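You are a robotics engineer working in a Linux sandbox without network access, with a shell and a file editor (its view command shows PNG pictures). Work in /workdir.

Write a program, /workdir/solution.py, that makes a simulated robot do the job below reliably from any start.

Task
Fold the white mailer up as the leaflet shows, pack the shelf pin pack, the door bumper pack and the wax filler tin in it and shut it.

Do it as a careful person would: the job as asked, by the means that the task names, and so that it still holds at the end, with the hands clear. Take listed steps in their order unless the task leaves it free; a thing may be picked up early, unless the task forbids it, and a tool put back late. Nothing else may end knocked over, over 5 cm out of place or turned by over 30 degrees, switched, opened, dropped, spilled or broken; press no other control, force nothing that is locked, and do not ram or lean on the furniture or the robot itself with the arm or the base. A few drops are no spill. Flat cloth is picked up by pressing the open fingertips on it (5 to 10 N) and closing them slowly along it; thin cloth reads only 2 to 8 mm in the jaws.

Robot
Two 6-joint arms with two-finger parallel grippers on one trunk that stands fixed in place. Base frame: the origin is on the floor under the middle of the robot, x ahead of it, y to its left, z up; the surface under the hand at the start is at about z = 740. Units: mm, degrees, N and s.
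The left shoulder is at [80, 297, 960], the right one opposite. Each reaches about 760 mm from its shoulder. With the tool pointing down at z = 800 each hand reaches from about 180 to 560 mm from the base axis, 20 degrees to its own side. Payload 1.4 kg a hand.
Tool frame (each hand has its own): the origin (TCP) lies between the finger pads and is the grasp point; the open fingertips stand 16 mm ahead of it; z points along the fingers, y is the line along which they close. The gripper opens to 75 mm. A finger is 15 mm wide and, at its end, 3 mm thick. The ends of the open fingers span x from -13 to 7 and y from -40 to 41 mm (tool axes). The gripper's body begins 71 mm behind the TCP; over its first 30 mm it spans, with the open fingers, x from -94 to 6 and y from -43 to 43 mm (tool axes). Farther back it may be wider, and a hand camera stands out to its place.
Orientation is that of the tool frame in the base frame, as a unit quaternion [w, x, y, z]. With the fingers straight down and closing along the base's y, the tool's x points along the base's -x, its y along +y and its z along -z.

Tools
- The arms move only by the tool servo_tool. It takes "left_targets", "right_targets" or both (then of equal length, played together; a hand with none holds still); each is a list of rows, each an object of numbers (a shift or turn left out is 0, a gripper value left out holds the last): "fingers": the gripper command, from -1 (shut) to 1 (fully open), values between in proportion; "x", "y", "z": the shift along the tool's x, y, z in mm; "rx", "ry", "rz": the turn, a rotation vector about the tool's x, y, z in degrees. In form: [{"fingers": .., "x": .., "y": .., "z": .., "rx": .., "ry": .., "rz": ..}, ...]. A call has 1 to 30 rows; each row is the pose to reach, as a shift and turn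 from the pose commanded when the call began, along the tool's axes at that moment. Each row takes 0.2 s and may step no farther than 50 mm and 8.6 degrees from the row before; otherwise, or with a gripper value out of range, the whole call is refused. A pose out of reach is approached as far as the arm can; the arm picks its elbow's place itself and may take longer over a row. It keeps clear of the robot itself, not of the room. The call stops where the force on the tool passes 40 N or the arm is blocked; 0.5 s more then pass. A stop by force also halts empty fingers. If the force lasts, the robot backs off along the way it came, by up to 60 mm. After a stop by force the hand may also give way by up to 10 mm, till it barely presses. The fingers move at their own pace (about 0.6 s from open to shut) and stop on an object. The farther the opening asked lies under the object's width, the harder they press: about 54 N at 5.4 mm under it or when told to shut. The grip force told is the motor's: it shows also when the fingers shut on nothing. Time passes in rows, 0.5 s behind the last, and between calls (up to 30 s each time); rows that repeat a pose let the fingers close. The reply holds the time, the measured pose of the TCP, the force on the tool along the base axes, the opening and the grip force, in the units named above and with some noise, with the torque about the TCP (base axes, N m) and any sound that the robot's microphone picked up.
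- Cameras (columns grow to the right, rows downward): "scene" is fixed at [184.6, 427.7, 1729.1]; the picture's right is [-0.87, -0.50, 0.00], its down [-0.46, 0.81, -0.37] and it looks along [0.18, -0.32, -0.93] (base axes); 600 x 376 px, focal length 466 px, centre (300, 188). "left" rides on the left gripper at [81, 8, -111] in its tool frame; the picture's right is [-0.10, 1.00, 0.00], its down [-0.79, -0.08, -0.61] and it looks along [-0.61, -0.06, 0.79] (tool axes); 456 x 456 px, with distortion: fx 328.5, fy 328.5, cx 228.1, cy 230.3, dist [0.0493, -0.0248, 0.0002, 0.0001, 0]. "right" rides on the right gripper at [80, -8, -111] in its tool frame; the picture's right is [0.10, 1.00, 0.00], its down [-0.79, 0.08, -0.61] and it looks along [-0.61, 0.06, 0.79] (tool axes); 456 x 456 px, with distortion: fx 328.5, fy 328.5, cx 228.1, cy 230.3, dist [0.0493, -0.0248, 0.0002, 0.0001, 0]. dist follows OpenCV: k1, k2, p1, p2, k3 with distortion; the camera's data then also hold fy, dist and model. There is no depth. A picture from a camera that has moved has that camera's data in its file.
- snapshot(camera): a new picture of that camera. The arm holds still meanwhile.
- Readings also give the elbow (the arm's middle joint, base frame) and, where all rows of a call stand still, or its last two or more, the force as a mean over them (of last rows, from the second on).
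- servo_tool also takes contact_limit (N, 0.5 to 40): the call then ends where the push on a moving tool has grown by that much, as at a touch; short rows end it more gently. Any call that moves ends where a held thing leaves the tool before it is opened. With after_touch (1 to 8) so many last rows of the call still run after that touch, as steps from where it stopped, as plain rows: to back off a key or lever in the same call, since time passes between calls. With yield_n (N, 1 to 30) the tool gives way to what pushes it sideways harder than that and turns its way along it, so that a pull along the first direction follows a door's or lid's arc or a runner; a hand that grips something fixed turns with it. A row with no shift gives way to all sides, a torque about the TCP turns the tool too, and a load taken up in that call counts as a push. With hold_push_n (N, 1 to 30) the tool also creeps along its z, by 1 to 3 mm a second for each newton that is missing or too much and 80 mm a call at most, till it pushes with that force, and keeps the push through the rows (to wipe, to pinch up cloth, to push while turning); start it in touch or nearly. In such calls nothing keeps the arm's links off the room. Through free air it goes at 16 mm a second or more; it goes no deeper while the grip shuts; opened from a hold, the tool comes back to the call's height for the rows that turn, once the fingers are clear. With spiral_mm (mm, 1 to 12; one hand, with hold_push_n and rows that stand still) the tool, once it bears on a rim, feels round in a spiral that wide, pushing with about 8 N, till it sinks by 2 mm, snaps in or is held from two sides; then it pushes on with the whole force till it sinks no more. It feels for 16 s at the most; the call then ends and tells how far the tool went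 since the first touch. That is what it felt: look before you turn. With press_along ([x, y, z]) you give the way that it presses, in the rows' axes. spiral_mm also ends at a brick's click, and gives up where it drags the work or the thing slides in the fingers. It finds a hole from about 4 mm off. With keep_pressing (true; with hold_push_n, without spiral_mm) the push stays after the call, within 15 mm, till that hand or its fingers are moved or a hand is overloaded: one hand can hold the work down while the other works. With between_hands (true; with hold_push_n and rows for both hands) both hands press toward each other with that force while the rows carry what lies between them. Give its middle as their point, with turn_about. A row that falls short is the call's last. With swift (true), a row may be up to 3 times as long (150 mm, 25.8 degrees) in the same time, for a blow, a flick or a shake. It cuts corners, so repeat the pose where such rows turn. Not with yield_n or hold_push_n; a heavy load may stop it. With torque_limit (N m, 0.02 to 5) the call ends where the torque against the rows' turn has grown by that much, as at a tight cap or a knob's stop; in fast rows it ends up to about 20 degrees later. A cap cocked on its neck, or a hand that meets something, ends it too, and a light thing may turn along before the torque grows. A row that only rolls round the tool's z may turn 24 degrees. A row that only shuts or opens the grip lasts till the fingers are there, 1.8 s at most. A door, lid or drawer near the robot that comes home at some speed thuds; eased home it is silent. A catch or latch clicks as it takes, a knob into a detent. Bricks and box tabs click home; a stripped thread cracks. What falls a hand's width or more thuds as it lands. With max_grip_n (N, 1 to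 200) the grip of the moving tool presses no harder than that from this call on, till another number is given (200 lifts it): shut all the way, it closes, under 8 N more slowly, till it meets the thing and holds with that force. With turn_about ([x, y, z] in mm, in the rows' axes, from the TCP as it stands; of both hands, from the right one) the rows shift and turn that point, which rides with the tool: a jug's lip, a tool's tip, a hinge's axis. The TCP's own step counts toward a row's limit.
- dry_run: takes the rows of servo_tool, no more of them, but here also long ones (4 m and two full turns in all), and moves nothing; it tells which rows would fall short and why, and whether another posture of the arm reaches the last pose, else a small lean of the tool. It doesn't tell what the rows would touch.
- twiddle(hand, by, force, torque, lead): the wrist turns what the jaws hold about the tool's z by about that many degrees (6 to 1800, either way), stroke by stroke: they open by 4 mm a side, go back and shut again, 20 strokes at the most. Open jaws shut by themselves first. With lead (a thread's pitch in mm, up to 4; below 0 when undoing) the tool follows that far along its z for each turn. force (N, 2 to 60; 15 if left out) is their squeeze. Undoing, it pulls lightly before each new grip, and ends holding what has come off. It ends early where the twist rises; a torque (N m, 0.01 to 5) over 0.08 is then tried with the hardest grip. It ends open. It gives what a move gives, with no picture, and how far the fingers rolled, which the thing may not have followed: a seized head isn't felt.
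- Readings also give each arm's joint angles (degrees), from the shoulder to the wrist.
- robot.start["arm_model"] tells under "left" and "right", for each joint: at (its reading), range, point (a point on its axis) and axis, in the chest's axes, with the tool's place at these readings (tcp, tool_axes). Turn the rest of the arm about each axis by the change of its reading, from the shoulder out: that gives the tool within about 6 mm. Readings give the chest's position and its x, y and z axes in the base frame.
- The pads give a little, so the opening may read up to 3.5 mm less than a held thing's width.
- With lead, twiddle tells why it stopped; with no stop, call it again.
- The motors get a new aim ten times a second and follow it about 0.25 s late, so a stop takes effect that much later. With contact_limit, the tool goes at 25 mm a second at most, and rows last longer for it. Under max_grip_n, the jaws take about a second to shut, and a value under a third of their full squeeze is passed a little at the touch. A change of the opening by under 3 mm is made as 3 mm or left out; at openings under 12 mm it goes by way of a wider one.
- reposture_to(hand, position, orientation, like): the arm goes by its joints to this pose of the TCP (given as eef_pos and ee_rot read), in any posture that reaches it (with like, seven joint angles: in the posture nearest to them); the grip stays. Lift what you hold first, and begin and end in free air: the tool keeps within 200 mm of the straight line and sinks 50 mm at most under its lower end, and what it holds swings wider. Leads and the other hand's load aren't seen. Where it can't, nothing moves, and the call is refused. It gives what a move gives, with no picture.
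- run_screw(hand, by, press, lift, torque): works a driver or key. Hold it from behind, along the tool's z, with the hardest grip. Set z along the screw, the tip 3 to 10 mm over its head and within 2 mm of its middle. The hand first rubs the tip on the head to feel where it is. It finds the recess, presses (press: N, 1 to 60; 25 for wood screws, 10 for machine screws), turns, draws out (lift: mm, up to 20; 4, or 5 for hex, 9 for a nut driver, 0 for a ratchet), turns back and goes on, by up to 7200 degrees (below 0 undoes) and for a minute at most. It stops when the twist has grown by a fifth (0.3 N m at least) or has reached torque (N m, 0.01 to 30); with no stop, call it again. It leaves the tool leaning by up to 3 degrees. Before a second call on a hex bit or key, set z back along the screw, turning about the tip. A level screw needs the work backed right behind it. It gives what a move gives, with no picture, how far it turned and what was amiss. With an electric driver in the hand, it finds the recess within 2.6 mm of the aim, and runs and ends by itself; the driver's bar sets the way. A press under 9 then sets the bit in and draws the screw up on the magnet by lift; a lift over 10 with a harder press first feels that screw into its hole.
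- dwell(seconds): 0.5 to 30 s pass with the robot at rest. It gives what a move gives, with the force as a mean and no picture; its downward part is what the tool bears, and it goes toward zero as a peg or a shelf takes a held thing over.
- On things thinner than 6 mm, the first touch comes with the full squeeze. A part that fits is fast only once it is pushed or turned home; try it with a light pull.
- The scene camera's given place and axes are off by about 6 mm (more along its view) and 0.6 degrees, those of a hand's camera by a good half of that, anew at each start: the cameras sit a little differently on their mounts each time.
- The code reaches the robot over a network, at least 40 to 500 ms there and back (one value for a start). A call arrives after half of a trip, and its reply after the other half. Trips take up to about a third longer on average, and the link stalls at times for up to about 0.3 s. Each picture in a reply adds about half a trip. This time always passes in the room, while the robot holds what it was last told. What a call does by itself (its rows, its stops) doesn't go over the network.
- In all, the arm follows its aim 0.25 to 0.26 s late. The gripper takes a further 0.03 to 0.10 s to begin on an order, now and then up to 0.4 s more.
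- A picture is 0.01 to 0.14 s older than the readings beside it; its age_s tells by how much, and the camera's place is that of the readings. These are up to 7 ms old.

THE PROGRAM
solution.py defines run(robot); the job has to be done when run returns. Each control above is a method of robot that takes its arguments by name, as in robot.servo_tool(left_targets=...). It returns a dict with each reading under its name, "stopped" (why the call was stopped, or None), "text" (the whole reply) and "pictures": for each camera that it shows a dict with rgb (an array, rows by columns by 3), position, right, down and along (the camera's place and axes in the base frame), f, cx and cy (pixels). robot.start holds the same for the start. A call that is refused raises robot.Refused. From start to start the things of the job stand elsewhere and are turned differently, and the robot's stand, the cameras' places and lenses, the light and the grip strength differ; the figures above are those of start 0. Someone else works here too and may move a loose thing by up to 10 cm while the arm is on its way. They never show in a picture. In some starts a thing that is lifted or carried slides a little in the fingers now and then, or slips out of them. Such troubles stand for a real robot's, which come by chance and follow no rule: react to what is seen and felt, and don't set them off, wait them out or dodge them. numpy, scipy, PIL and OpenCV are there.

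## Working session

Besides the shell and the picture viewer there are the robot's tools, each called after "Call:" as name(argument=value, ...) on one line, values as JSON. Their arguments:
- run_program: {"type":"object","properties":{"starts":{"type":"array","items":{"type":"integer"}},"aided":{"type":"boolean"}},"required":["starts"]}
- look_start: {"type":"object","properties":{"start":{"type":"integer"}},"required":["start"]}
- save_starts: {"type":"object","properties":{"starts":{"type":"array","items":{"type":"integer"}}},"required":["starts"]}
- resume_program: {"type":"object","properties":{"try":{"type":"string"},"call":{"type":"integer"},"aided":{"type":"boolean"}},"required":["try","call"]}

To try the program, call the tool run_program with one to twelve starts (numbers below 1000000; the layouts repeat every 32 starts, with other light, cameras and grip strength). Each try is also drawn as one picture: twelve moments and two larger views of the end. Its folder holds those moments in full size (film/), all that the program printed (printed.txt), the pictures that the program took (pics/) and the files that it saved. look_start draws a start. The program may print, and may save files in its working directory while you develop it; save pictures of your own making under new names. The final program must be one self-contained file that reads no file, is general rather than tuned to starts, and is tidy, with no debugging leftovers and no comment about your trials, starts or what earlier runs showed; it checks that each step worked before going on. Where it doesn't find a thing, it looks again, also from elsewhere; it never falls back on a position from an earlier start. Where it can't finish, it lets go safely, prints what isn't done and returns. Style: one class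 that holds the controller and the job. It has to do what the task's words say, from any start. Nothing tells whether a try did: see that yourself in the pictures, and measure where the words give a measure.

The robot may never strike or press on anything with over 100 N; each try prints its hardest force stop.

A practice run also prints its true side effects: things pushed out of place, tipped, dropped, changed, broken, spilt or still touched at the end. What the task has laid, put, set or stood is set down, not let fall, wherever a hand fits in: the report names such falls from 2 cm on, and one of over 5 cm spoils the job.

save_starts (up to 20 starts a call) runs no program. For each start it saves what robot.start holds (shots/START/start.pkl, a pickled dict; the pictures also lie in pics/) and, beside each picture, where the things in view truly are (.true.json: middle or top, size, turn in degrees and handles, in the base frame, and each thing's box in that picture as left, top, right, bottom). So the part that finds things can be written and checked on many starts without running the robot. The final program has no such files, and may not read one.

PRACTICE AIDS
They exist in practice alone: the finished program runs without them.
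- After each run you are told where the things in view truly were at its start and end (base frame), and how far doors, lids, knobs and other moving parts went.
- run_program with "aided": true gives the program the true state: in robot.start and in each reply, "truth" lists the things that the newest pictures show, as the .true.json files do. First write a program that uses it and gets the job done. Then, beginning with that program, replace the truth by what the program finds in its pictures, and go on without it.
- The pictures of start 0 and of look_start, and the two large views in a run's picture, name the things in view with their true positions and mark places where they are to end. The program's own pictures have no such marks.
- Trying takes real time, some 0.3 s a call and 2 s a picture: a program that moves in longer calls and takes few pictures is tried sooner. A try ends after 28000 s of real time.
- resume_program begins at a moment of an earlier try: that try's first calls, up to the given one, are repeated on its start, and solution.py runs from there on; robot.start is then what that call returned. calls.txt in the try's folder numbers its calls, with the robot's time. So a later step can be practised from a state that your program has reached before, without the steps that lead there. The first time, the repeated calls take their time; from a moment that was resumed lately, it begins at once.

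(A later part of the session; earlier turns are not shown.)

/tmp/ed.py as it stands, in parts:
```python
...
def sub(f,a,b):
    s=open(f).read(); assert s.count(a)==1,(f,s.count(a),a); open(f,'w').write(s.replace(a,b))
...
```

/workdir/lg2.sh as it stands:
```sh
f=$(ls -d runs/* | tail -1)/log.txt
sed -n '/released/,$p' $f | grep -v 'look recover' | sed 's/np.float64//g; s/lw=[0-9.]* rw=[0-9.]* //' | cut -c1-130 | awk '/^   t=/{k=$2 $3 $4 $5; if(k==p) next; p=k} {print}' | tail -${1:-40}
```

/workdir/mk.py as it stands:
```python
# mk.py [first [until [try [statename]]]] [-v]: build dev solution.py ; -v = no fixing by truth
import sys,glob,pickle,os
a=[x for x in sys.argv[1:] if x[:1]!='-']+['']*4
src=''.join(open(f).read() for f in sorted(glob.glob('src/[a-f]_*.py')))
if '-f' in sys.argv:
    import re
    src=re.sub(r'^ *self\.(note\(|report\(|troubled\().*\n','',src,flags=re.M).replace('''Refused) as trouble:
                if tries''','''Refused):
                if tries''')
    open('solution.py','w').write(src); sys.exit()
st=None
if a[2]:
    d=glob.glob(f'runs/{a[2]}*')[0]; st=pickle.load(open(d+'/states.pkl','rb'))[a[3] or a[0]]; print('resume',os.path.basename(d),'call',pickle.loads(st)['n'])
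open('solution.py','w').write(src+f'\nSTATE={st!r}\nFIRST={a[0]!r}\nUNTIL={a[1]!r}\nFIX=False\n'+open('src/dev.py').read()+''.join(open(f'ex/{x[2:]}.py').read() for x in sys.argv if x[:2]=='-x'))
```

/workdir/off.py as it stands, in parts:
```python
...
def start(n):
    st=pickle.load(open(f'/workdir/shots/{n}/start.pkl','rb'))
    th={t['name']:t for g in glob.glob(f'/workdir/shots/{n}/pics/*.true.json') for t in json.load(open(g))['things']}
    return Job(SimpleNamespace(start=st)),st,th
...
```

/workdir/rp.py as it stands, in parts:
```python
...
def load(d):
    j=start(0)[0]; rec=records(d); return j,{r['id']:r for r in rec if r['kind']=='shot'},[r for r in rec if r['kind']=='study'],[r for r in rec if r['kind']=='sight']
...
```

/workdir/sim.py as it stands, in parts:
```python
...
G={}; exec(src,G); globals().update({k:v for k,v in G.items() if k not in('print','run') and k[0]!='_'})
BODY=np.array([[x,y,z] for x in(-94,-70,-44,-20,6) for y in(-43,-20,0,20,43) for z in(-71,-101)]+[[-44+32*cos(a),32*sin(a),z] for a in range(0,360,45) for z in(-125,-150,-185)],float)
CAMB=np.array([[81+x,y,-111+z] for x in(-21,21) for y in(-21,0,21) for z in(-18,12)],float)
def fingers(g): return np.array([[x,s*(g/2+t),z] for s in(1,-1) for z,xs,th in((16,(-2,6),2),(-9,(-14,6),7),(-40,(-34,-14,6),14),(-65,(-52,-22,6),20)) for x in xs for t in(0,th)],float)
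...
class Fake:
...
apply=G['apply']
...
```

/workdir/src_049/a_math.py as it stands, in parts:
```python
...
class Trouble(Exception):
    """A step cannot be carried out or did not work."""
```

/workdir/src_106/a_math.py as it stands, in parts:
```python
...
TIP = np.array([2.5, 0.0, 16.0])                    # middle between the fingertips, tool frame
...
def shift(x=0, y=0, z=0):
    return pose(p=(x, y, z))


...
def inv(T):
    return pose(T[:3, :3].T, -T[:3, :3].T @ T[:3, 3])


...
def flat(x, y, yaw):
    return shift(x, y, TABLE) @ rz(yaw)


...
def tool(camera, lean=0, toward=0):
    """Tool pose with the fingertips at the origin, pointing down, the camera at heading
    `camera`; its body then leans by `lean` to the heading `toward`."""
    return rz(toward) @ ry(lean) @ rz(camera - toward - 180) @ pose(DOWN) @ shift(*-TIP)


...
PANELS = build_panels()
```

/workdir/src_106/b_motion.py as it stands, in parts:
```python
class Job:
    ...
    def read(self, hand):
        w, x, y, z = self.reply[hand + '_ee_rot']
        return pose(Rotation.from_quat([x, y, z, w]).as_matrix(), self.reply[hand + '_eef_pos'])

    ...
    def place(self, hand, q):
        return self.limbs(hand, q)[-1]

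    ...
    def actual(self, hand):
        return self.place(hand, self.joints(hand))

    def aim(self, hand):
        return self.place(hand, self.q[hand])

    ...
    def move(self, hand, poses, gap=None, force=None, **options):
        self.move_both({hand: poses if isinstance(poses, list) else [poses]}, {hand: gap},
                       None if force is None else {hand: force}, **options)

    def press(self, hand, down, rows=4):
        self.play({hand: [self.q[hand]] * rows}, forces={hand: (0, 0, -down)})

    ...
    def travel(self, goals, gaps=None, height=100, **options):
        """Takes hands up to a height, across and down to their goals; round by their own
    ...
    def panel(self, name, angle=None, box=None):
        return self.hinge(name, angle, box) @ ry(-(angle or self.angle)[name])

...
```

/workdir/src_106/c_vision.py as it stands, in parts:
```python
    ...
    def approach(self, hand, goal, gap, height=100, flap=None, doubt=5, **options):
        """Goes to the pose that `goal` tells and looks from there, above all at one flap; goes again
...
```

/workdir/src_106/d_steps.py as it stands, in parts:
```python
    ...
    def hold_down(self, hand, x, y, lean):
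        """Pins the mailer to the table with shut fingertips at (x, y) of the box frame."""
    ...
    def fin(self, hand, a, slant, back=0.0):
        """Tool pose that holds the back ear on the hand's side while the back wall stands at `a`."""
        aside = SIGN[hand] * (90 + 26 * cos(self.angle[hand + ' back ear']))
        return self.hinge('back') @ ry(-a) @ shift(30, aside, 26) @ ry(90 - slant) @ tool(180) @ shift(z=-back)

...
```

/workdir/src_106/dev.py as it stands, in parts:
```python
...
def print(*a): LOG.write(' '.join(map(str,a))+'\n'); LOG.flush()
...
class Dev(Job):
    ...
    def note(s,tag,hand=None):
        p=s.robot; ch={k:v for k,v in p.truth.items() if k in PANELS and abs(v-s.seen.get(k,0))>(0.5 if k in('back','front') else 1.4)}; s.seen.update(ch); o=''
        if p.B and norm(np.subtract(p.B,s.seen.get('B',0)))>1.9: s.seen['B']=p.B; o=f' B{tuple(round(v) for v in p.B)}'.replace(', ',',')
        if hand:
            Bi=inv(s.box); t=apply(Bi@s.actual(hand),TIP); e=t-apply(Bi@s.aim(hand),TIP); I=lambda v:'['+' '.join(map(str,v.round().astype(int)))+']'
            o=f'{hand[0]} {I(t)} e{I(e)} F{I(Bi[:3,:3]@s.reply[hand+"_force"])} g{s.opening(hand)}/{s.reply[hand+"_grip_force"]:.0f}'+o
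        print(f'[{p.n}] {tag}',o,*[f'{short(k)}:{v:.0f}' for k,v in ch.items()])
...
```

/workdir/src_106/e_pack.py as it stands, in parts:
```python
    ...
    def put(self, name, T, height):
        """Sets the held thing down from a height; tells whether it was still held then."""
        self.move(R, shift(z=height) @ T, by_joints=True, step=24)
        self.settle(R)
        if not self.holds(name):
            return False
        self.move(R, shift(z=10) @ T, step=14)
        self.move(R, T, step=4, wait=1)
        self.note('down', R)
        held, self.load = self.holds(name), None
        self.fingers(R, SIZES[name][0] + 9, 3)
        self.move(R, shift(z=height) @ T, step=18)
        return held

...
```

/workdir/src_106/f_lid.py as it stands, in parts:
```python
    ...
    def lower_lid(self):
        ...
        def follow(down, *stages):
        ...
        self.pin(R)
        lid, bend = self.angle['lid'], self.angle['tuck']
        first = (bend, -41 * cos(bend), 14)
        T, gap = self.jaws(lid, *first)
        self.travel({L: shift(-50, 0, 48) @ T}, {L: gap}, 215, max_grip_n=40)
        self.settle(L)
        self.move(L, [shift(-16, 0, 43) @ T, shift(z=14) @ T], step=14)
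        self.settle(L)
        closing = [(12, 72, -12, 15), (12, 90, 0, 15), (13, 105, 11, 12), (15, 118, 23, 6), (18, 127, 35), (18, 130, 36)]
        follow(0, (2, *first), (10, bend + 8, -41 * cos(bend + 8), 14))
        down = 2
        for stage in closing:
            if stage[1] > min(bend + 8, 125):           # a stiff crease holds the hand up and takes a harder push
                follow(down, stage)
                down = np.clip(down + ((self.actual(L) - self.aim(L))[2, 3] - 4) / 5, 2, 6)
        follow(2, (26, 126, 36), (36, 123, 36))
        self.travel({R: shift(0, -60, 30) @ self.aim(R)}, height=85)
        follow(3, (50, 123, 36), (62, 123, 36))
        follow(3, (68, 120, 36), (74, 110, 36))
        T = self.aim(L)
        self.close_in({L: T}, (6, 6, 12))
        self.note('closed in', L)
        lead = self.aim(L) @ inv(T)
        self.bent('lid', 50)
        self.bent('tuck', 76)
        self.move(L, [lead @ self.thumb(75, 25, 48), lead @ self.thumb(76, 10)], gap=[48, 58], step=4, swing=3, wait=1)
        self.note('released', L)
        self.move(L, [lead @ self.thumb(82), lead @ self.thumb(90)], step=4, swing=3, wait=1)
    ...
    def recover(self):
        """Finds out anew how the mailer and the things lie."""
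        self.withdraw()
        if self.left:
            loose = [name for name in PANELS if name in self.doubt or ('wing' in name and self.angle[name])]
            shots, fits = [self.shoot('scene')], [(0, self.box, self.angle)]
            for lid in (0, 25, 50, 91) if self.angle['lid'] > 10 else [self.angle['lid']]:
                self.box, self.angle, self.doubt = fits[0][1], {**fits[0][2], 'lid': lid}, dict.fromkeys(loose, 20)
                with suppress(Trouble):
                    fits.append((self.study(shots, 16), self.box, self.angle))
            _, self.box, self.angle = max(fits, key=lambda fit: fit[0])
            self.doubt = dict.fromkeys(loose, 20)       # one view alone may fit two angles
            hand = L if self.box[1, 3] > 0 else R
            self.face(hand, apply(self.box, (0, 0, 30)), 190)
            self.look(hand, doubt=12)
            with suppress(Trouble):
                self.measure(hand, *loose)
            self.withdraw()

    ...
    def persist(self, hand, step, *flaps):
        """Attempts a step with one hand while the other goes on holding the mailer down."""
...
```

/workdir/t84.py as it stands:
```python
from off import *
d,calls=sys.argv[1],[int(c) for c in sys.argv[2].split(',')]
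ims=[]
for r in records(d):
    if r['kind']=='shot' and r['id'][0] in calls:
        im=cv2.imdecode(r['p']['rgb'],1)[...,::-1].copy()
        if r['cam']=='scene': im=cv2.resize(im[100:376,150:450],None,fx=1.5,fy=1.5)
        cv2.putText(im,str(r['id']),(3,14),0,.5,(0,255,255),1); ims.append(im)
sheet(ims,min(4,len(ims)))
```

```bash
cd /workdir && sed -n '/== left_side/,/held r/p' runs/106_start281/log.txt | cut -c1-150 | head -22; echo; grep -n "rw[:=]\|lw[:=]" runs/103_start1033/log.txt | head -4 | cut -c1-150; sed -n '/    def hold_down/,/    def step_right_side/p' src/d_steps.py | head -230
```

```text
== left_side [302] t=607
[305] look hold_down 0.82 
[311] look raise_back 0.83  B(376,172,-89,0)
[313] gripped l [-91 90 25] e[-2 -2 -2] F[-1 0 2] g2.0/54 lbe:90
[314] raised 82 l [-93 49 36] e[-4 -3 -4] F[-1 2 2] g2.0/54 B(371,172,-87,0) back:61
[320] look raise_back 0.87 back=29(+0~2)  back:29
[323] look raise_back 0.90 
[325] gripped l [-92 75 40] e[-2 0 1] F[0 -1 1] g2.0/54
[326] raised 50 l [-92 32 28] e[-2 -2 -2] F[-2 -1 5] g2.0/54 B(368,172,-86,0) back:91
[331] look hand_over 0.84 rw=0(-30~0)  B(370,182,-84,0) rw:30
[335] look hand_over 0.81 rw=0(-30~0) 
[337] gripped r [91 36 32] e[3 0 0] F[3 -3 2] g2.0/54 B(371,180,-83,0) rw:12
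[341] held r [92 36 29] e[3 -1 -4] F[1 -1 11] g2.0/54 B(413,160,-89,0) lbe:88 back:88 rw:14

119:[357] look hand_over 0.71 back=90(+17~4) rw=0(-10~0) lbe=91(+5~2)  B(333,169,-82,9) lbe:86 back:73 ri:4 rw:10
120:[361] look hand_over 0.65 e[-6.  -3.5  2.3] back=90(+17~4) rw=0(-10~0) lbe=91(+5~2) 
122:[367] held r [93 35 23] e[3 -2 -10] F[2 -1 9] g2.1/58 B(419,173,-94,0) back:77 lw:-2
123:[371] look lift_side 0.78 e[ 2.1 -1.1 -0.1] ri=28(+17~2) rbe=91(+4~2) rw=0(-10~0) li=29(+1~2)  front:89 ri:11
    def hold_down(self, hand, x, y, lean):
        """Pins the mailer to the table with shut fingertips at (x, y) of the box frame."""
        def at(height):
            return self.box @ shift(x, y, height) @ tool(-90, lean)

        self.approach(hand, lambda: at(14), 0, max_grip_n=20)
        self.move(hand, at(2), step=6)
        self.press(hand, 14)

    def take(self, hand, newtons, thickness=2.4):
        """Shuts the fingers on the faces of a flap or wall."""
        if abs(self.grip(hand, newtons) - thickness) > 1.3 + thickness / 6:
            raise Trouble(f'the {hand} hand has not got hold of the card')
        self.note('gripped', hand)

    def let_go(self, hand, gap=26, rise=45):
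        if norm(self.force[hand]):
            self.relax(hand)
        self.fingers(hand, gap)
        self.move(hand, self.aim(hand) @ shift(z=-rise))

    # ---------------------------------------------------------------- folding

    def pinch_up(self, hand, name, width, tilt, along=0, lean=0):
        """Creases a flap that lies on the table or stands at a slope: one fingertip presses on
        the crease, the other takes the flap's edge, and the hand tilts about the first."""
        start = self.angle[name]
        behind, spare = (2.5, 7) if start < 10 else (5.5, 14)
        span = width * cos(start) + behind - 0.5
        wide = min(74, span + spare)
        level, share = (-np.degrees(3 / wide), 0.25) if start < 10 else (2, 0)

        def at(t, gap, height=0.0, inward=0):
            return self.across(self.hinge(name), -behind - inward, 0.5 + height, t, along, lean, gap / 2)

        inward = 14 * (start < 10)          # the outer finger comes down over the flap and sweeps its place clear
        self.approach(hand, lambda: at(level, wide, 16 + width * sin(start), inward), wide, flap=name, max_grip_n=16)
        self.move(hand, [at(level, wide, 11, inward), at(level, wide, 8)], step=12)
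        self.settle(hand)
        self.move(hand, at(level, wide), step=4)
        self.contact[hand] = apply(inv(at(level, wide)) @ at(level, 2 * share * wide), TIP)
        self.press(hand, 16, 5)
        for newtons in (16, 21, 26) if start < 10 else ():       # till the fingertip has slid over the crease
            self.move(hand, at(level, span - 2), gap=width - 4.5, wait=4, max_grip_n=newtons)
            self.note('squeezed', hand)
            if self.opening(hand) < width + 0.8:
                break
        self.move(hand, at(level, span - 2), gap=0, wait=4, max_grip_n=11)
        self.note('pinched', hand)
        span = max(self.opening(hand) + 2, span - 8)
        self.contact[hand] = apply(inv(at(level, span)) @ at(level, 0), TIP)
        self.move(hand, [at(t, span) for t in np.linspace(level, tilt, 9)[1:]], swing=4)
        self.note('tilted', hand)
        self.dwell(3)
        free = min(74, width + 12)
        self.move(hand, [at(tilt, free)] * 2, gap=[0, 75], force=(0, 0, -4), wait=1)     # the arm is slower than the jaws
        self.move(hand, [at(tilt, free, 8), at(tilt / 2, free, 14), at(0, free, 18)], force=(0, 0, 0))
        self.move(hand, at(0, free, 60))
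        self.bent(name, 0.6 * (start + tilt) - 7)
        self.measure(hand, name)

    def crease(self, hand, name, width, along, lean, least):
        """Pinches a flap up till it stays at some angle."""
        for _ in range(9):
            if self.angle[name] >= least:
                return
            self.pinch_up(hand, name, width, 66 if self.angle[name] >= 10 else 46 if least > 20 else 52, along, lean)
        raise Trouble(f'the {name} flap takes no crease')

    def take_flap(self, hand, name, depth, along, leans):
        """Takes a raised flap by its faces. Tells the hand's pose in the flap's frame, after the
        mailer's place and the flap's angle have been taken from it."""
        def at(more, lean, out=0.0):
            a = self.angle[name] + more
            return self.across(self.hinge(name), (depth + out) * cos(a), (depth + out) * sin(a), a - 90, along, lean)

        way = self.choose(hand, list(product((2, 8, 14, 20), leans)), lambda *way: [at(*way, 36), at(*way)])
        self.travel({hand: at(*way, 36)}, {hand: 40}, 70)
        self.move(hand, at(*way), step=8)
        self.take(hand, 35)
        T = inv(self.hinge(name)) @ self.actual(hand)
        x, _, z = apply(T, TIP)
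        self.angle[name] = heading([-T[0, 2], -T[2, 2]])
        self.box = shift(*(x - z * cos(self.angle[name]) / sin(self.angle[name])) * self.hinge(name)[:3, 0]) @ self.box
        return inv(self.panel(name)) @ self.actual(hand)

    def stand_up(self, hand, name, width, along, leans, least, most):
        """Folds a flap so far over that it springs back to upright."""
        self.crease(hand, name, width, along, leans[0], 34)
        peak = 154
        for _ in range(5):
            if least <= self.angle[name] <= most:
                return
            top = peak if self.angle[name] < least else self.angle[name] - (self.angle[name] - 78) / 0.6
            held = self.take_flap(hand, name, width - 30, along, leans)
            H = self.hinge(name)
            self.move(hand, [H @ ry(-a) @ held for a in np.linspace(self.angle[name], top, 20)], force=(0, 0, -4), wait=1)
            self.note('over', hand)
            self.dwell(8)
            self.move(hand, [H @ ry(-a) @ held for a in np.linspace(top, 92, 12)[1:]], force=(0, 0, 0))
            self.let_go(hand)
            self.bent(name, 88, 8)
            if name == 'front':
                for side in SIGN:
                    self.bent(side + ' front ear', -20, 8)
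            self.measure(hand, name)
            if top == peak:
                peak = np.clip(peak + (87 - self.angle[name]) / 0.6, 140, 166)
        raise Trouble(f'the {name} flap does not stay upright')

    def twist(self, hand, name, at):
        """Takes a flap by its faces, leads it far over through the poses `at` its angles, and back to square."""
        start = self.angle[name]
        self.move(hand, at(start), step=10)
        self.take(hand, 32)
        self.bent(name, 40)
        self.move(hand, [at(a) for a in np.linspace(start, 153.5, 24)[1:]], swing=7.5, wait=1)
        self.note('over', hand)
        if self.opening(hand) < 1:
            raise Trouble(f'the {name} has slipped from the fingers')
        self.dwell(8)
        self.move(hand, [at(a) for a in np.linspace(153.5, 92, 10)[1:]], swing=7.5)
        self.let_go(hand, 23)
        self.bent(name, 88.5, 7)

    def twist_in(self, hand, name):
        """Takes an ear of the upright front wall from above and rolls it about its crease."""
        def at(a, rise=0.0):
            H = self.hinge(name)
            up = np.sign(H[2, 1])
            return H @ ry(-a) @ shift(34, up * (38 + rise)) @ rx(-90 * up) @ tool(180)

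        self.approach(hand, lambda: at(self.angle[name], 45), 36, 93, name)
        self.twist(hand, name, at)
        self.measure(hand, name)

    def fin(self, hand, a, slant, back=0.0):
        """Tool pose that holds the back ear on the hand's side while the back wall stands at `a`."""
        aside = SIGN[hand] * (90 + 26 * cos(self.angle[hand + ' back ear']))
        return self.hinge('back') @ ry(-a) @ shift(30, aside, 26) @ ry(90 - slant) @ tool(180) @ shift(z=-back)

    def raise_back(self, hand):
        """Turns the back wall upright by the ear on the hand's side and keeps it there, pressed
        to the table. It takes two grips, as the wrist cannot follow a whole right angle."""
        def at(*where):
            return self.fin(hand, *where)

        for _ in range(4):
            start = self.angle['back']
            slant, = self.choose(hand, [(k,) for k in range(44, 92, 2)],
                                 lambda k: [at(start, k), self.raised(at(start, k, 36), 75)], room=4)
            top = min(92, 144 - slant)
            self.approach(hand, lambda: at(start, slant, 36), 30, height=75)
            self.move(hand, at(start, slant), step=8)
            self.take(hand, 50)
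            self.contact[hand] = apply(inv(self.aim(hand)) @ self.hinge('back'), [0, 90 * SIGN[hand], 0])
            self.move(hand, [at(a, slant) for a in np.linspace(start, top, 16)[1:]], force=(0, 0, -1), wait=1)
            self.note(f'raised {slant}', hand)
            if top == 92:
                self.doubt.update(lid=3, tuck=3)
                return self.bent('back', 90, 4)
            self.dwell(5)
            self.bent('back', 0.6 * top - 6, 8)
            self.move(hand, [at(a, slant) for a in np.linspace(top, self.angle['back'], 7)[1:]], force=(0, 0, 0))
            self.let_go(hand, rise=36)
            self.measure(hand, 'back')
        raise Trouble('the back wall does not come up')

    def lift_side(self, hand):
        """Takes the creased inner wall by its faces and swings the whole side upright."""
        def at(a, most, lean, reach=36.0):
            slope = min(a + max(self.angle[hand + ' inner'] + 3, 34), most)
            x, z = 71.8 * cos(a) + reach * cos(slope), 71.8 * sin(a) + reach * sin(slope)
            return self.across(self.hinge(hand + ' outer'), x, z, slope - 90, 0, lean)

        if self.angle[hand + ' outer'] > 25:
            return self.approach(hand, lambda: self.across(self.hinge(hand + ' outer'), 50, 135, -20, 0, 24), 50, 135)
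        way = self.choose(hand, list(product((104, 96, 89, 82), (24, 18, 30))),
                          lambda *way: [at(0, *way, 90), at(0, *way), at(85, *way)], over=18)
        self.approach(hand, lambda: at(0, *way, 90), 28, flap=hand + ' inner')
        self.move(hand, at(0, *way), step=10)
        self.take(hand, 30)
        self.bent(hand + ' outer', 20, 2)
        self.move(hand, [at(a, *way) for a in range(5, 86, 5)], step=12)
        self.note(f'lifted {way}', hand)
        self.dwell(4)
        self.move(hand, [at(a, *way) for a in range(75, 44, -10)], step=14)
        self.fingers(hand, 50)
        self.move(hand, at(45, *way, 85))
        self.bent(hand + ' outer', {L: 42, R: 36}[hand], 6)
        self.bent(hand + ' top', 2)
        self.doubt[hand + ' top'], self.doubt[hand + ' inner'] = 2, 6

    def roll_side(self, hand):
        """One finger pushes the inner wall over the top while the other drops outside the outer
        wall; the palm then presses the tabs home as the jaws close on both walls."""
        self.look(hand)
        H, rest = self.hinge(hand + ' outer'), self.angle[hand + ' outer']
        bend = self.angle[hand + ' inner'] + self.angle[hand + ' top'] + 1

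        def at(outer, bent, lean=47, along=24):
            bent = max(bent, bend)
            tilt, gap = (np.interp(bent, (28, 36, 45, 70, 95, 120, 140, 155), values)
                         for values in ((48, 46, 42, 30, 16, 6, 0, 0), (58, 64, 68, 70, 66, 56, 42, 30)))
            x, _, z = apply(ry(-outer) @ shift(65) @ ry(-bent / 4) @ shift(6.8) @ ry(-bent * 3 / 4), (50, 0, -2))
            return self.across(H, x, z, -min(48, tilt + max(0, 90 - outer)), along, lean, gap / 2), gap

        poses, gaps = zip(at(rest, bend, 28, 14), at(60, bend + 3, 34, 20), at(80, bend + 8, 40, 23), at(92, 45, 45),
                          at(93, 70), at(93, 95), at(92, 120), at(91, 140), at(90, 155))
        beside = H @ shift(22, 0, -4) @ inv(H) @ at(rest, bend, 25, 10)[0]
        self.move(hand, [shift(z=35) @ beside, beside], gap=gaps[0])
        for part, angle in (('outer', 50), ('top', 30), ('inner', 75)):        # where they spring to if let go
            self.bent(f'{hand} {part}', angle)
        self.move(hand, list(poses), gap=list(gaps), step=9, swing=4)
        self.note('rolled', hand)
        self.move(hand, self.across(H, -3.25, 16, 0, 24, 47), gap=[10], step=3, wait=2, force=(0, 0, -3), max_grip_n=50)
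        for tries, lean in enumerate((0, 0, 2, 2, -6, 2)):
            if lean and hand == L:
                crease = self.hinge('back')
                self.move(R, crease @ ry(lean) @ inv(crease) @ self.aim(R), wait=2)
            if self.latch(hand, tries % 2):
                return
        raise Trouble(f'the {hand} side does not click into its slots')

    def latch(self, hand, squeezed):
        """Presses a rolled side down with the palm while the jaws guide its walls, just wide
        enough or lightly squeezing; tells whether it clicks."""
        def bear(newtons):
            sunk = apply(self.actual(hand), PALM)[2] - apply(T, PALM)[2]
            self.move(hand, shift(z=sunk) @ T, force=self.box[:3, :3] @ (0, newtons / 5, -newtons), wait=5)
```

```bash
cd /workdir && sed -n '/    def hand_over/,$p' src/d_steps.py; grep -n "gripped r.*rw:\|hand_over.*rw\|held r.*rw" runs/0[6-9]*/log.txt runs/10*/log.txt | cut -c1-150 | head; python3 t84.py 106_start281 331 335 2>&1 | tail -2
```

```text
        def hand_over():
            self.press(L, 5)
            self.approach(R, lambda: self.fin(R, 90, 44, 50), 34, doubt=12)
            self.move(R, self.fin(R, 90, 44), step=8)
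            self.take(R, 50)
            self.contact[R] = apply(inv(self.aim(R)) @ self.hinge('back'), [0, -90, 0])
            self.carry([L, R], [(412, self.bench[1], -90)])

        if self.angle[L + ' outer'] == 90:
            return
        self.hold_down(R, 128, max(-25, self.near + 22 - self.box[0, 3]), 42)       # beyond the table's edge it would tip
        self.persist(L, lambda: self.raise_back(L), 'back')
        self.persist(R, hand_over)
        self.let_go(L)
        H = self.hinge('back')
        self.move(R, H @ ry(4) @ inv(H) @ self.aim(R), force=(0, 0, -10), wait=3)
        self.note('held', R)
        self.lock_side(L)
        if self.gap[L] < 16:
            self.grip(L, 30)
        self.let_go(R)

    def step_right_side(self):
        """Holds the mailer by its finished side and rolls the other."""
        def bring():
            self.carry([L], [(max(385, self.near + 50), 120, -90)])
            self.press(L, 10)

        if self.angle[R + ' outer'] == 90:
            return
        if self.gap[L]:
            self.take_wall(L)
        self.lock_side(R, bring)
        self.let_go(R, 24)
        self.let_go(L, 24)
        self.park(L)
runs/063_start203/log.txt:225:[684] gripped r [117 63 137] e[0 -2 -11] F[1 0 1] g2.2/33 B(370,-15,-82,0) rw:-2
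runs/067_start217/log.txt:122:[381] look hand_over 0.60 back=87(-4~2)  B(370,175,-89,0) back:92 rw:-2
runs/067_start229/log.txt:185:[535] gripped r [115 64 142] e[-2 -1 -7] F[1 -2 0] g2.3/35 rw:-2 back:90
runs/068_start228/log.txt:198:[576] gripped r [119 64 137] e[2 0 -11] F[1 0 1] g2.4/32 back:90 rw:-2
runs/070_start235/log.txt:163:[486] gripped r [118 64 139] e[0 -2 -10] F[1 -2 0] g2.2/33 rw:-2
runs/103_start1031/log.txt:179:[523] gripped r [117 64 138] e[0 -1 -11] F[0 -2 -1] g2.2/36 rw:-2
runs/103_start1033/log.txt:119:[357] look hand_over 0.71 back=90(+17~4) rw=0(-10~0) lbe=91(+5~2)  B(333,169,-82,9) lbe:86 back:73 ri:4 rw:10
runs/103_start1033/log.txt:120:[361] look hand_over 0.65 e[-6.  -3.5  2.3] back=90(+17~4) rw=0(-10~0) lbe=91(+5~2) 
runs/103_start1033/log.txt:209:[630] look hand_over 0.71 rw=0(-10~0) lo=33(+12~2) lt=30(+7~20) li=75(+3~20) lfe=92(+16~20) lbe=89(+3~2)  B(358,184,-77
runs/106_start265/log.txt:121:[362] look hand_over 0.69 rw=0(-5~0) lfe=95(+4~2)  B(360,182,-80,0) rw:5
```

View /workdir/v/a.png

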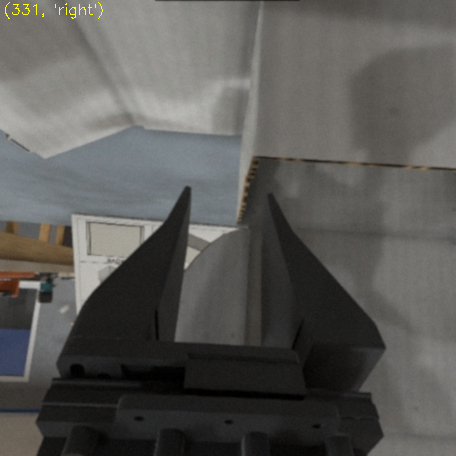

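```bash
cd /workdir && sed -n 12,54p sim.py | cut -c1-240; sed -n '/== crease_sides/,/== left_side/p' runs/106_start281/log.txt | grep -o "B([-0-9,]*)" | tr '\n' ' '; sed -n '/== left_side/,/held r/p' runs/106_start265/log.txt | cut -c1-130; sed -n '/    def step_left_side/,/def hand_over/p' src/d_steps.py
```

```text
class Fake:
    Refused=KeyError
    def __init__(s,st,B,items):
        s.items=items; s.held=None; s.lastgap=0; s.pushed=False
        s.start=dict(st); s.t=0; s.job=None; s.B0=B; s.rep={}; s.n=0; s.pics=0
    def reply(s):
        r=dict(s.start); r['time_s']=s.t; r['stopped']=None; s.n+=1; j=s.job; who=[n for n,l in stack()]
        for h,T in s.T.items():
            T=forward(h,j.q[h]); q=Rotation.from_matrix(T[:3,:3]).as_quat()
            r[h+'_grip_force']=0; r[h+'_eef_pos']=T[:3,3]; r[h+'_ee_rot']=[q[3],*q[:3]]; r[h+'_finger_gap']=max(j.gap[h],8.6 if {'take_wall','roll_side'}&set(who) else 60 if 'pinch_up' in who else 2.2)
        tip=apply(j.aim(R),TIP)
        if j.gap[R]>0: s.held=None
        elif s.held is None and s.lastgap>0 and 'pick' in who:
            for t in s.items.values():
                if norm(tip-t['centre'])<16: s.held=t; s.rel=inv(j.aim(R))@flat(*t['centre'][:2],t['yaw']); s.w=t['size'][0]-1 if s.lastgap>0 else 0
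        if s.held and not s.w and not norm(j.force[R]) and s.pushed: s.held=None
        s.lastgap=j.gap[R]; s.pushed=norm(j.force[R])>0
        if s.held:
            r['right_finger_gap']=s.w; x,y,a=unflat(j.aim(R)@s.rel); s.held['centre']=[x,y,749] if s.w else [*tip[:2],749]; s.held['yaw']=a if s.w else s.held['yaw']
        if s.job.force[L][2]<-25 or s.job.force[R][2]<-25: r['heard']='click, click'
        return r
    def worst(s,k,v,w=''):
        names=stack(); step=[n for n,l in names if n.startswith('step_')]; sub=[f'{n}:{l}' for n,l in names if n not in('worst','check','servo_tool','call','stream','play','move','move_both','travel','hook','approach','solve2','between','<l
        d=s.rep.setdefault(step[0] if step else '-',{})
        if v<d.get(k,(1e9,))[0]: d[k]=(v,sub,w)
    def check(s,Q,gaps,transit):
        j=s.job; q=dict(j.q); n=len(next(iter(Q.values())))
        PF={k:inv(j.panel(k)) for k in PANELS}
        for i in range(n):
            q.update({h:Q[h][i] for h in Q}); s.worst('clear',clearance(q))
            for h in Q:
                T=j.place(h,q[h]); s.worst('room',j.reach(h,T)[1],h[0]+str(np.argmin(np.minimum(q[h]-LIMITS[:,0],LIMITS[:,1]-q[h]))))
                P=apply(T,np.r_[BODY,CAMB+[0,8*SIGN[h],0]]); s.worst('table',P[:,2].min()-TABLE)
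                if transit: P=np.r_[P,apply(T,fingers(j.gap[h]))]
                for k,F in PF.items():
                    p=apply(F,P); o=np.array(PANELS[k][2],np.float32); lo,hi=o.min(0),o.max(0)
                    d=np.hypot(norm(np.maximum(np.maximum(lo-p[:,:2],p[:,:2]-hi),0)),p[:,2]); m=d.argmin()
                    if abs(F[2,2])<.99 and d[m]<12: s.worst('panel',np.hypot(min(0,cv2.pointPolygonTest(o,tuple(map(float,p[m,:2])),True)),p[m,2])-1.5,f'{h[0]} {k} '+('body' if m<len(BODY) else 'cam' if m<len(BODY)+len(CAMB) else 'finger'))
    def servo_tool(s,**k):
        for h in s.T:
            T0=s.T[h]
            for w in k.get(h+'_targets',[]):
                T=T0@shift(w['x'],w['y'],w['z'])@turn([w['rx'],w['ry'],w['rz']]); D=inv(s.T[h])@T
B(376,159,-90,0) B(376,163,-90,0) B(376,159,-90,0) B(375,163,-90,0) B(373,166,-91,0) B(374,168,-91,0) B(373,170,-90,0) B(375,170,-91,0) B(373,167,-90,0) B(374,165,-90,0) B(374,168,-89,0) == left_side [333] t=635
[336] look hold_down 0.79 lfe=95(+4~2) 
[342] look raise_back 0.84 lfe=95(+4~2)  B(372,173,-89,0)
[344] gripped l [-89 85 21] e[0 -6 -7] F[0 -1 1] g2.0/58 lbe:89
[345] raised 82 l [-93 45 34] e[-4 -7 -7] F[-2 3 0] g2.0/58 B(363,174,-86,1) lbe:88 back:61 ro:1
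[351] look raise_back 0.85 e[ 2.5 -1.  -0.5] back=29(+0~2) lfe=95(+4~2)  back:28
[354] look raise_back 0.78 lfe=95(+4~2) 
[356] gripped l [-90 68 36] e[0 -7 -2] F[0 -2 1] g2.1/58 lbe:89
[357] raised 48 l [-93 25 24] e[-3 -10 -7] F[-1 2 1] g2.0/58 B(356,175,-83,0) lbe:87 back:91
[362] look hand_over 0.69 rw=0(-5~0) lfe=95(+4~2)  B(360,182,-80,0) rw:5
[366] look hand_over 0.76 rw=0(-5~0) 
[368] gripped r [90 33 31] e[2 -2 0] F[2 -3 1] g2.1/58 B(360,180,-79,0) rbe:90
[372] held r [94 36 31] e[5 -2 -3] F[1 -2 10] g2.0/59 B(413,165,-89,0) lbe:84 back:88 rbe:92
    def step_left_side(self):
        """Raises the back wall, hands it over to the right hand and rolls the left side."""
        def hand_over():
```

```bash
cd /workdir && cat > t91.py <<'EOF'
import sys; sys.argv=['sim.py']
src=open('sim.py').read().split("for N in map(int")[0]; exec(src)
st=pickle.loads(pickle.load(open('runs/106_start281/states.pkl','rb'))['left_side'])
for y in (-25,-14,-2):
  for bx in (375,):
    f=Fake(pickle.load(open('shots/25/start.pkl','rb')),[376,170,-90],{}); j=Dev(G['Proxy'](f,0)); j.__dict__.update({k:(v.copy() if hasattr(v,'copy') else v) for k,v in st['job'].items()}); f.T=dict(j.sent)
    j.box=flat(bx,170,-90); j.hold_down(R,128,y,42); j.angle.update(back=91,lid=-2); j.box=flat(bx-5,170,-86)
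    log=[]
    def chk(Q,gaps,tr):
        for q in Q.get(R,[]):
            T=j.place(R,q); P=apply(T,np.r_[BODY,CAMB+[0,-8,0],fingers(j.gap[R])]); p=apply(inv(j.panel('right wing')),P); o=np.array(PANELS['right wing'][2],np.float32)
            d=np.array([np.hypot(min(0,cv2.pointPolygonTest(o,(float(a),float(b)),True)),c) for a,b,c in p]); m=d.argmin()
            log.append(f'{d[m]:.0f}:{m}{apply(inv(j.box),P[m]).round().astype(int)}')
    f.check=chk
    j.travel({R:j.fin(R,90,44,50)},{R:34}); print(y,bx,len(BODY),*log)
print(PANELS['right wing'][2], j.panel('right wing').round(1)-0)
EOF
python3 t91.py 2>&1 | cut -c1-700
```

```text
-25 375 74 23:8[159  66 120] 23:8[159  66 144] 25:8[159  66 169] 41:8[159  66 193] 31:6[162  62 177] 23:6[148  59 179] 22:6[135  55 182] 25:8[100  49 195] 30:8[ 86  42 201] 41:6[ 95  33 205] 55:6[ 82  23 216] 57:86[ 89   4 103] 56:4[ 89  10 197] 56:4[ 89  10 197] 56:4[ 89  10 197]
-14 375 74 23:18[158  53 120] 23:18[158  53 144] 25:18[158  53 169] 42:18[158  53 193] 32:16[160  48 175] 23:6[148  67 178] 20:6[134  61 182] 22:8[ 99  54 194] 27:8[ 85  45 200] 39:6[ 95  36 205] 54:6[ 82  24 216] 57:86[ 89   4 103] 56:4[ 89  10 197] 56:4[ 89  10 197] 56:4[ 89  10 197]
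-2 375 74 23:18[159  65 120] 23:18[159  65 144] 25:18[159  65 169] 39:95[157  29 151] 29:16[161  58 175] 20:16[146  52 174] 21:6[134  68 181] 20:8[ 99  59 194] 25:8[ 85  50 200] 37:6[ 94  39 204] 53:6[ 81  25 216] 57:86[ 89   4 103] 56:4[ 89  10 197] 56:4[ 89  10 197] 56:4[ 89  10 197]
[(0, 1.6), (18.7, 7.6), (28.7, 15.6), (38.7, 27.1), (55.5, 52.8), (55.5, 92.8), (0, 112.6)] [[  0.1   0.   -1.  435.9]
 [ -1.    0.   -0.1  93.1]
 [  0.    1.    0.  806.4]
 [  0.    0.    0.    1. ]]
```

```bash
cd /workdir && python3 - <<'EOF'
from ed import *
import pickle,numpy as np
rows=[r for r in pickle.load(open('t89.pkl','rb')) if int(r[0])>=104 and r[2]==18 and r[3]==127]
for r in rows: print(r[1],r[6],r[7],r[8],'true',r[11],'est',round(129.4+0.9*r[6]-1.72*r[7]),end=' | ')
A=np.array([(1,r[6],r[7]) for r in rows if r[4]>15],float); y=np.array([r[11] for r in rows if r[4]>15]); c=np.linalg.lstsq(A,y,rcond=None)[0]; print('\n',c.round(2),(A@c-y).round())
EOF
grep -n "def carry" -A32 src/d_steps.py | head -60
```

```text
1032 7 9 33.6 true 122 est 120 | 1032 7 10 33.6 true 122 est 119 | 253 5 11 32.5 true 116 est 115 | 254 2 10 31.9 true 112 est 114 | 255 3 11 31.9 true 108 est 113 | 256 4 10 33.8 true 111 est 116 | 258 7 11 33.0 true 120 est 117 | 263 7 11 33.0 true 118 est 117 | 264 4 11 32.6 true 120 est 114 | 265 6 9 31.6 true 126 est 119 | 269 -1 10 31.6 true 109 est 111 | 269 -11 3 32.6 true 105 est 114 | 277 3 11 32.3 true 114 est 113 | 281 37 33 33.3 true 100 est 106 | 281 7 11 33.0 true 120 est 117 | 282 3 10 33.4 true 115 est 115 | 
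 [140.78   1.63  -3.05] [ 3. -0. -1.  2.  4.  6. -1.  1. -6. -3. -0. -2.  0. -1.  0.]
87:    def carry(self, hands, stops):
88-        """Slides the mailer through poses (x, y, yaw) by what the hands hold of it."""
89-        held, path, at = {h: inv(self.box) @ self.aim(h) for h in hands}, [self.box], unflat(self.box)
90-        for stop in stops:
91-            n = int(abs(stop[2] - at[2]) / 10) + 1
92-            path += [flat(*(at + (np.array(stop) - at) * (i + 1) / n)) for i in range(n)]
93-            at = np.array(stop, float)
94-        self.move_both({h: [shift(z=3) @ B @ held[h] for B in path] + [path[-1] @ held[h]] for h in hands},
95-                       forces={h: (0, 0, 0) for h in hands}, step=16, swing=4)
96-        self.box = path[-1]
97-
98-    def hold_down(self, hand, x, y, lean):
99-        """Pins the mailer to the table with shut fingertips at (x, y) of the box frame."""
100-        def at(height):
101-            return self.box @ shift(x, y, height) @ tool(-90, lean)
102-
103-        self.approach(hand, lambda: at(14), 0, max_grip_n=20)
104-        self.move(hand, at(2), step=6)
105-        self.press(hand, 14)
106-
107-    def take(self, hand, newtons, thickness=2.4):
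108-        """Shuts the fingers on the faces of a flap or wall."""
109-        if abs(self.grip(hand, newtons) - thickness) > 1.3 + thickness / 6:
110-            raise Trouble(f'the {hand} hand has not got hold of the card')
111-        self.note('gripped', hand)
112-
113-    def let_go(self, hand, gap=26, rise=45):
114-        if norm(self.force[hand]):
115-            self.relax(hand)
116-        self.fingers(hand, gap)
117-        self.move(hand, self.aim(hand) @ shift(z=-rise))
118-
119-    # ---------------------------------------------------------------- folding
```

```bash
cd /workdir && sed -n '/== tuck/,$p' runs/106_start281/log.txt | sed 's/np.float64//g' | cut -c1-135 | head -36; grep -h "== lid" -A6 runs/106_start2[56]*/log.txt | grep "(10," | grep -o "l \[.*" | cut -c1-80
```

```text
== tuck [660] t=1232
[664] look step_tuck 0.68 tuck=-2(+3~2) rt=80(+5~0) ri=100(-4~0) 
[666] gripped l [4 70 215] e[4 -3 -8] F[0 2 1] g2.3/33 lid:-3
[667] over l [5 49 189] e[5 -4 -2] F[0 0 2] g2.3/33 back:89 lid:-6 tuck:82
[674] look step_tuck 0.57 lid=3(+6~4) tuck=43(-1~8) rt=80(+5~0) ri=100(-4~0)  back:91 lid:-3 tuck:44
== lid [675] t=1264
[682] (10, 51, (-25.802136033043336), 14) l [2 31 218] e[2 3 9] F[0 2 2] g45.2/0 back:90 lid:1 tuck:62
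[683] (12, 72, -12, 15) l [2 23 199] e[2 0 5] F[0 2 3] g55.4/0 lid:3 tuck:79
[684] (12, 90, 0, 15) l [3 18 186] e[3 -6 4] F[1 2 3] g58.4/0 lid:6 tuck:90
[685] (13, 105, 11, 12) l [2 22 180] e[2 -2 10] F[-1 0 7] g52.1/0 lid:4 tuck:98
[686] (15, 118, 23, 6) l [3 35 182] e[3 12 22] F[-2 -3 8] g41.9/1 back:90 lid:0 tuck:100
[687] (18, 127, 35) l [2 57 184] e[2 37 33] F[-3 -2 12] g33.3/0 back:89 lid:-9
  [687] TROUBLE the lid does not follow the hand @ follow:1845 lower_lid:1860 shut_lid:1882 step_lid:1921
[690] then l [2 57 184] e[2 37 33] F[-3 -2 12] g33.3/0
[690] then r [77 -35 67] e[-2 -4 -2] F[0 1 9] g0.0/5
[707] look recover 0.90 e[ 5.5 -0.4 -1.1] lid=31(+0~2)? tuck=60(+0~20)? rw=91(+0~20)? lw=89(+0~20)?  B(383,14,-94,0) lid:0 tuck:58
[710] look recover 0.83 lid=1(+0~2) tuck=57(-1~2) rt=80(+5~0) ri=100(-4~0) rw=91(+0~2) lw=88(+0~2) 
[712] look recover 0.83 rt=80(+5~0) 
[724] look pin 0.64 e[ 1.6  2.2 -0.4] rt=80(+5~0) ri=100(-4~0) 
[728] pinned r [78 -34 67] e[-2 0 -2] F[0 -1 9] g0.0/30
[736] (10, (65.34994798434161), (-17.10007159517514), 14) l [4 32 207] e[4 5 7] F[-1 3 1] g51.8/0 back:91 lid:6 tuck:63
[737] (12, 72, -12, 15) l [2 25 197] e[2 2 3] F[0 3 1] g54.8/0 lid:8 tuck:74
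[738] (12, 90, 0, 15) l [3 24 186] e[3 0 4] F[0 3 2] g57.8/0 tuck:87
[739] (13, 105, 11, 12) l [3 23 174] e[3 -1 3] F[-1 -2 3] g52.8/0 lid:10 tuck:102
[740] (15, 118, 23, 6) l [3 22 166] e[3 -1 6] F[0 -2 2] g41.9/0 tuck:111
[741] (18, 127, 35) l [3 28 162] e[3 7 11] F[-1 -2 3] g33.0/3 tuck:120
[742] (18, 130, 36) l [2 28 158] e[2 6 8] F[-1 -2 4] g32.7/1 tuck:125
[743] (36, 123, 36) l [3 5 142] e[3 9 8] F[0 3 2] g34.3/3 lid:25 tuck:128
[746] (62, 123, 36) l [3 -28 109] e[3 -1 11] F[1 1 1] g35.0/3 lid:52 tuck:125
[747] (74, 110, 36) l [0 -42 81] e[0 -7 3] F[0 1 2] g42.9/2 B(380,19,-94,0) lid:70 tuck:107
  [748] !! stopped in row 2 (left hand): the held thing left the tool; the comman 
[750] closed in l [-6 -37 74] e[-7 -10 -5] F[1 0 -2] g42.6/0 B(389,22,-94,0) lid:76 tuck:101
[751] released l [-8 -42 80] e[-10 -3 -4] F[0 -2 1] g57.8/0
[752] down l [-8 -45 66] e[-9 -3 -3] F[-1 0 3] g57.4/0 lid:90 rw:89 tuck:90
[755] pressed l [-10 -43 63] e[-12 -1 -6] F[-1 -2 16] g57.4/0 tuck:88
[759] look shut_lid 0.65 e[-0.5 12.4  0.2] rt=80(+5~0) ri=100(-4~0) 
l [3 31 217] e[3 3 8] F[0 3 2] g45.2/0 lid:6 tuck:50
l [3 32 215] e[3 4 5] F[1 3 2] g45.1/0 lid:6 tuck:52
l [3 30 220] e[3 1 10] F[0 -1 -1] g44.1/0 lid:5 tuck:48
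l [2 31 213] e[2 2 4] F[1 2 2] g45.3/0 lid:6 tuck:51
l [3 34 216] e[3 6 7] F[1 3 2] g45.2/0 lid:6 tuck:48
l [2 32 212] e[2 3 3] F[0 1 1] g45.2/0 lid:7 back:91 tuck:51
l [4 31 219] e[4 2 9] F[1 3 2] g45.1/0 lid:6 tuck:47
l [2 30 215] e[2 4 7] F[0 3 2] g45.2/0 lid:6 tuck:50
l [1 30 214] e[1 1 5] F[1 3 1] g45.2/0 back:91 lid:6 tuck:50
```

```bash
cd /workdir && python3 - <<'EOF'
from ed import *
sub(F,"(15, 118, 23, 6), (18, 127, 35), (18, 130, 36)]","(15, 118, 23, 6), (18, 127, 35)]")
sub(F,"""        follow(2, (26, 126, 36), (36, 123, 36))
        self.travel({R: shift(0, -60, 30) @ self.aim(R)}, height=85)
        follow(3, (50, 123, 36), (62, 123, 36))
        follow(3, (68, 120, 36), (74, 110, 36))
""","""        # Bent too little, the tuck misses the box; bent too much, it no longer holds the lid down.
        _, back, up = apply(inv(self.box) @ self.actual(L), TIP) - apply(inv(self.box) @ self.aim(L), TIP)
        crease = np.clip(113 + 2 * up - 1.5 * back, 119, 136)
        self.note(f'crease {crease:.0f}')
        follow(2, (26, crease + 3, 36), (36, crease, 36))
        self.travel({R: shift(0, -60, 30) @ self.aim(R)}, height=85)
        follow(3, (50, crease, 36), (62, crease, 36))
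        follow(3, (68, crease - 3, 36), (74, 110, 36))
""")
sub(F,"""            loose = [name for name in PANELS if name in self.doubt or ('wing' in name and self.angle[name])]
""","""            loose = [name for name in PANELS if name in self.doubt]
""")
sub(D,"""            self.press(L, 5)
            self.approach(R, lambda: self.fin(R, 90, 44, 50), 34, doubt=12)
""","""            self.approach(R, lambda: self.fin(R, 90, 44, 50), 34, 115, doubt=12)
""")
sub(D,"""        self.persist(R, hand_over)
""","""        self.press(L, 5)
        clear = self.box @ shift(128, -32, 26) @ tool(-90, 42)          # from here the hand passes before the lid's wing
        self.move(R, [shift(z=14) @ self.aim(R), clear], force=(0, 0, 0), step=10)
        self.persist(R, hand_over)
""")
sub(E,"""        self.note('down', R)
        held, self.load""","""        self.note('down', R)
        if apply(self.actual(R), TIP)[2] > apply(T, TIP)[2] + 25:
            raise Trouble(f'something is in the way of the {name}')
        held, self.load""")
EOF
grep -n "def persist" -A12 src/f_lid.py; grep -n "def gate" -B1 -A6 src/e_pack.py; grep -n "BERTHS" -A4 src/a_math.py; grep -n "def step_pack" -A22 src/e_pack.py
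```

```text
267:    def persist(self, hand, step, *flaps):
268-        """Attempts a step with one hand while the other goes on holding the mailer down."""
269-        def anew():
270-            self.press(L if hand == R else R, 10)
271-            self.free(hand)
272-            self.doubt.update(dict.fromkeys(flaps, 20))
273-            with suppress(Trouble):
274-                self.measure(hand, *flaps)
275-
276-        self.attempt(step, anew)
277-
278-    def run(self):
279-        """Takes the steps in their order. If one fails for good, lets go and tells what is not done."""
8-
9:    def gate(self):
10-        """A pose beside the box from which the right hand gets both into it and round its lid."""
11-        return shift(z=110) @ self.clasp(385, -150, 195, 30)
12-
13-    def fits(self, T, rise=55, margin=8):
14-        """Whether the right hand gets from the gate down to a pose without touching the mailer."""
15-        (low, room), (high, more) = self.reach(R, T), self.reach(R, shift(z=rise) @ T)
33:BERTHS = {PINS: (-42, 0, -90, (28, 32), -9),        # place in the box, the hand's heading there, how far it may
34-          BUMPERS: (28, -19, 0, (18, 36), -3),      # lean that way, and its tilt away from the nearest wall
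35-          TIN: (36, 29, -90, (40, 40), 3)}
36-
37-
206:    def step_pack(self):
207-        self.travel({R: self.gate()}, {R: 75})
208-        self.look(R)
209-        self.find(*self.things)
210-        for name in list(self.things):
211-            self.pack(name)
212-            self.report()
```

```bash
cd /workdir
python3 mk.py && (python3 sim.py 41 45 57 58 32 36 > /tmp/s1 & python3 sim.py 9 13 25 26 33 35 > /tmp/s2; wait; cat /tmp/s1 /tmp/s2 | cut -c1-110 | grep -v "lid  *panel -1\|front_ears *clear -0\|pack *panel 4")
```

```text
#41 ok 986 y 170 draws 2 fetch [('door', 455, -155), ('door', 455, -155)]
#45 ok 1002 y 170 draws 4 fetch [('door', 515, -185), ('door', 515, -185), ('wax', 515, -185), ('wax', 515, -1
#57 ok 980 y 170 draws 2 fetch [('door', 495, -175), ('door', 495, -175)]
#58 ok 1031 y 205 draws 2 fetch [('shel', 505, -54), ('shel', 505, -54), ('shel', 495, -84)]
#32 ok 998 y 205 draws 0 fetch [('door', 270, -34), ('wax', 430, -84)]
#36 ok 1031 y 205 draws 4 fetch [('shel', 465, -74), ('door', 545, -124), ('door', 545, -124), ('shel', 465, -
#9 ok 983 y 170 draws 2 fetch [('door', 455, -155), ('door', 455, -155)]
#13 ok 1003 y 170 draws 4 fetch [('door', 515, -185), ('door', 515, -185), ('wax', 515, -185), ('wax', 515, -1
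#25 ok 977 y 170 draws 2 fetch [('door', 495, -175), ('door', 495, -175)]
#26 ok 1013 y 205 draws 2 fetch [('shel', 505, -54), ('shel', 505, -54), ('shel', 495, -84)]
#33 ok 973 y 170 draws 2 fetch [('shel', 425, -144), ('shel', 425, -144)]
#35 ok 972 y 205 draws 2 fetch [('door', 340, -54), ('door', 340, -54)]
```

```bash
cd /workdir && rm -rf src_107 && cp -r src src_107 && cat > lids.sh <<'EOF'
#!/bin/bash
# lids.sh RUN : tuck angles through the lid step
cd /workdir; for d in runs/$1_*; do echo -n "${d#runs/$1_start}: "; sed -n '/== lid/,$p' $d/log.txt | python3 -c "
import sys,re
t={}; o=[]
for l in sys.stdin:
    for k,v in re.findall(r' (lid|tuck):(-?\d+)',l): t[k]=v
    m=re.search(r'\] (\(18, 127|\(36,|\(62,|\(74,|crease \d+|hole [\d.]+|TROUBLE .{22})',l)
    if m: o.append(m[1] if m[1][0] in 'cT' else m[1]+' '+t.get('lid','') if m[1][0]=='h' else t.get('lid','')+'/'+t.get('tuck',''))
print(*o[:22])"; done
EOF
chmod +x lids.sh; ./lids.sh 106 | head -3
```

```text
253: 12/116 29/117 56/120 72/104 hole 1.8 91
254: 13/112 30/114 65/105 77/100 hole 1.8 91
255: 13/108 28/112 60/102 75/76 TROUBLE the lid does not stay  TROUBLE the mailer is not to b TROUBLE the right hand cannot  TROUBLE the right hand cannot 
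```

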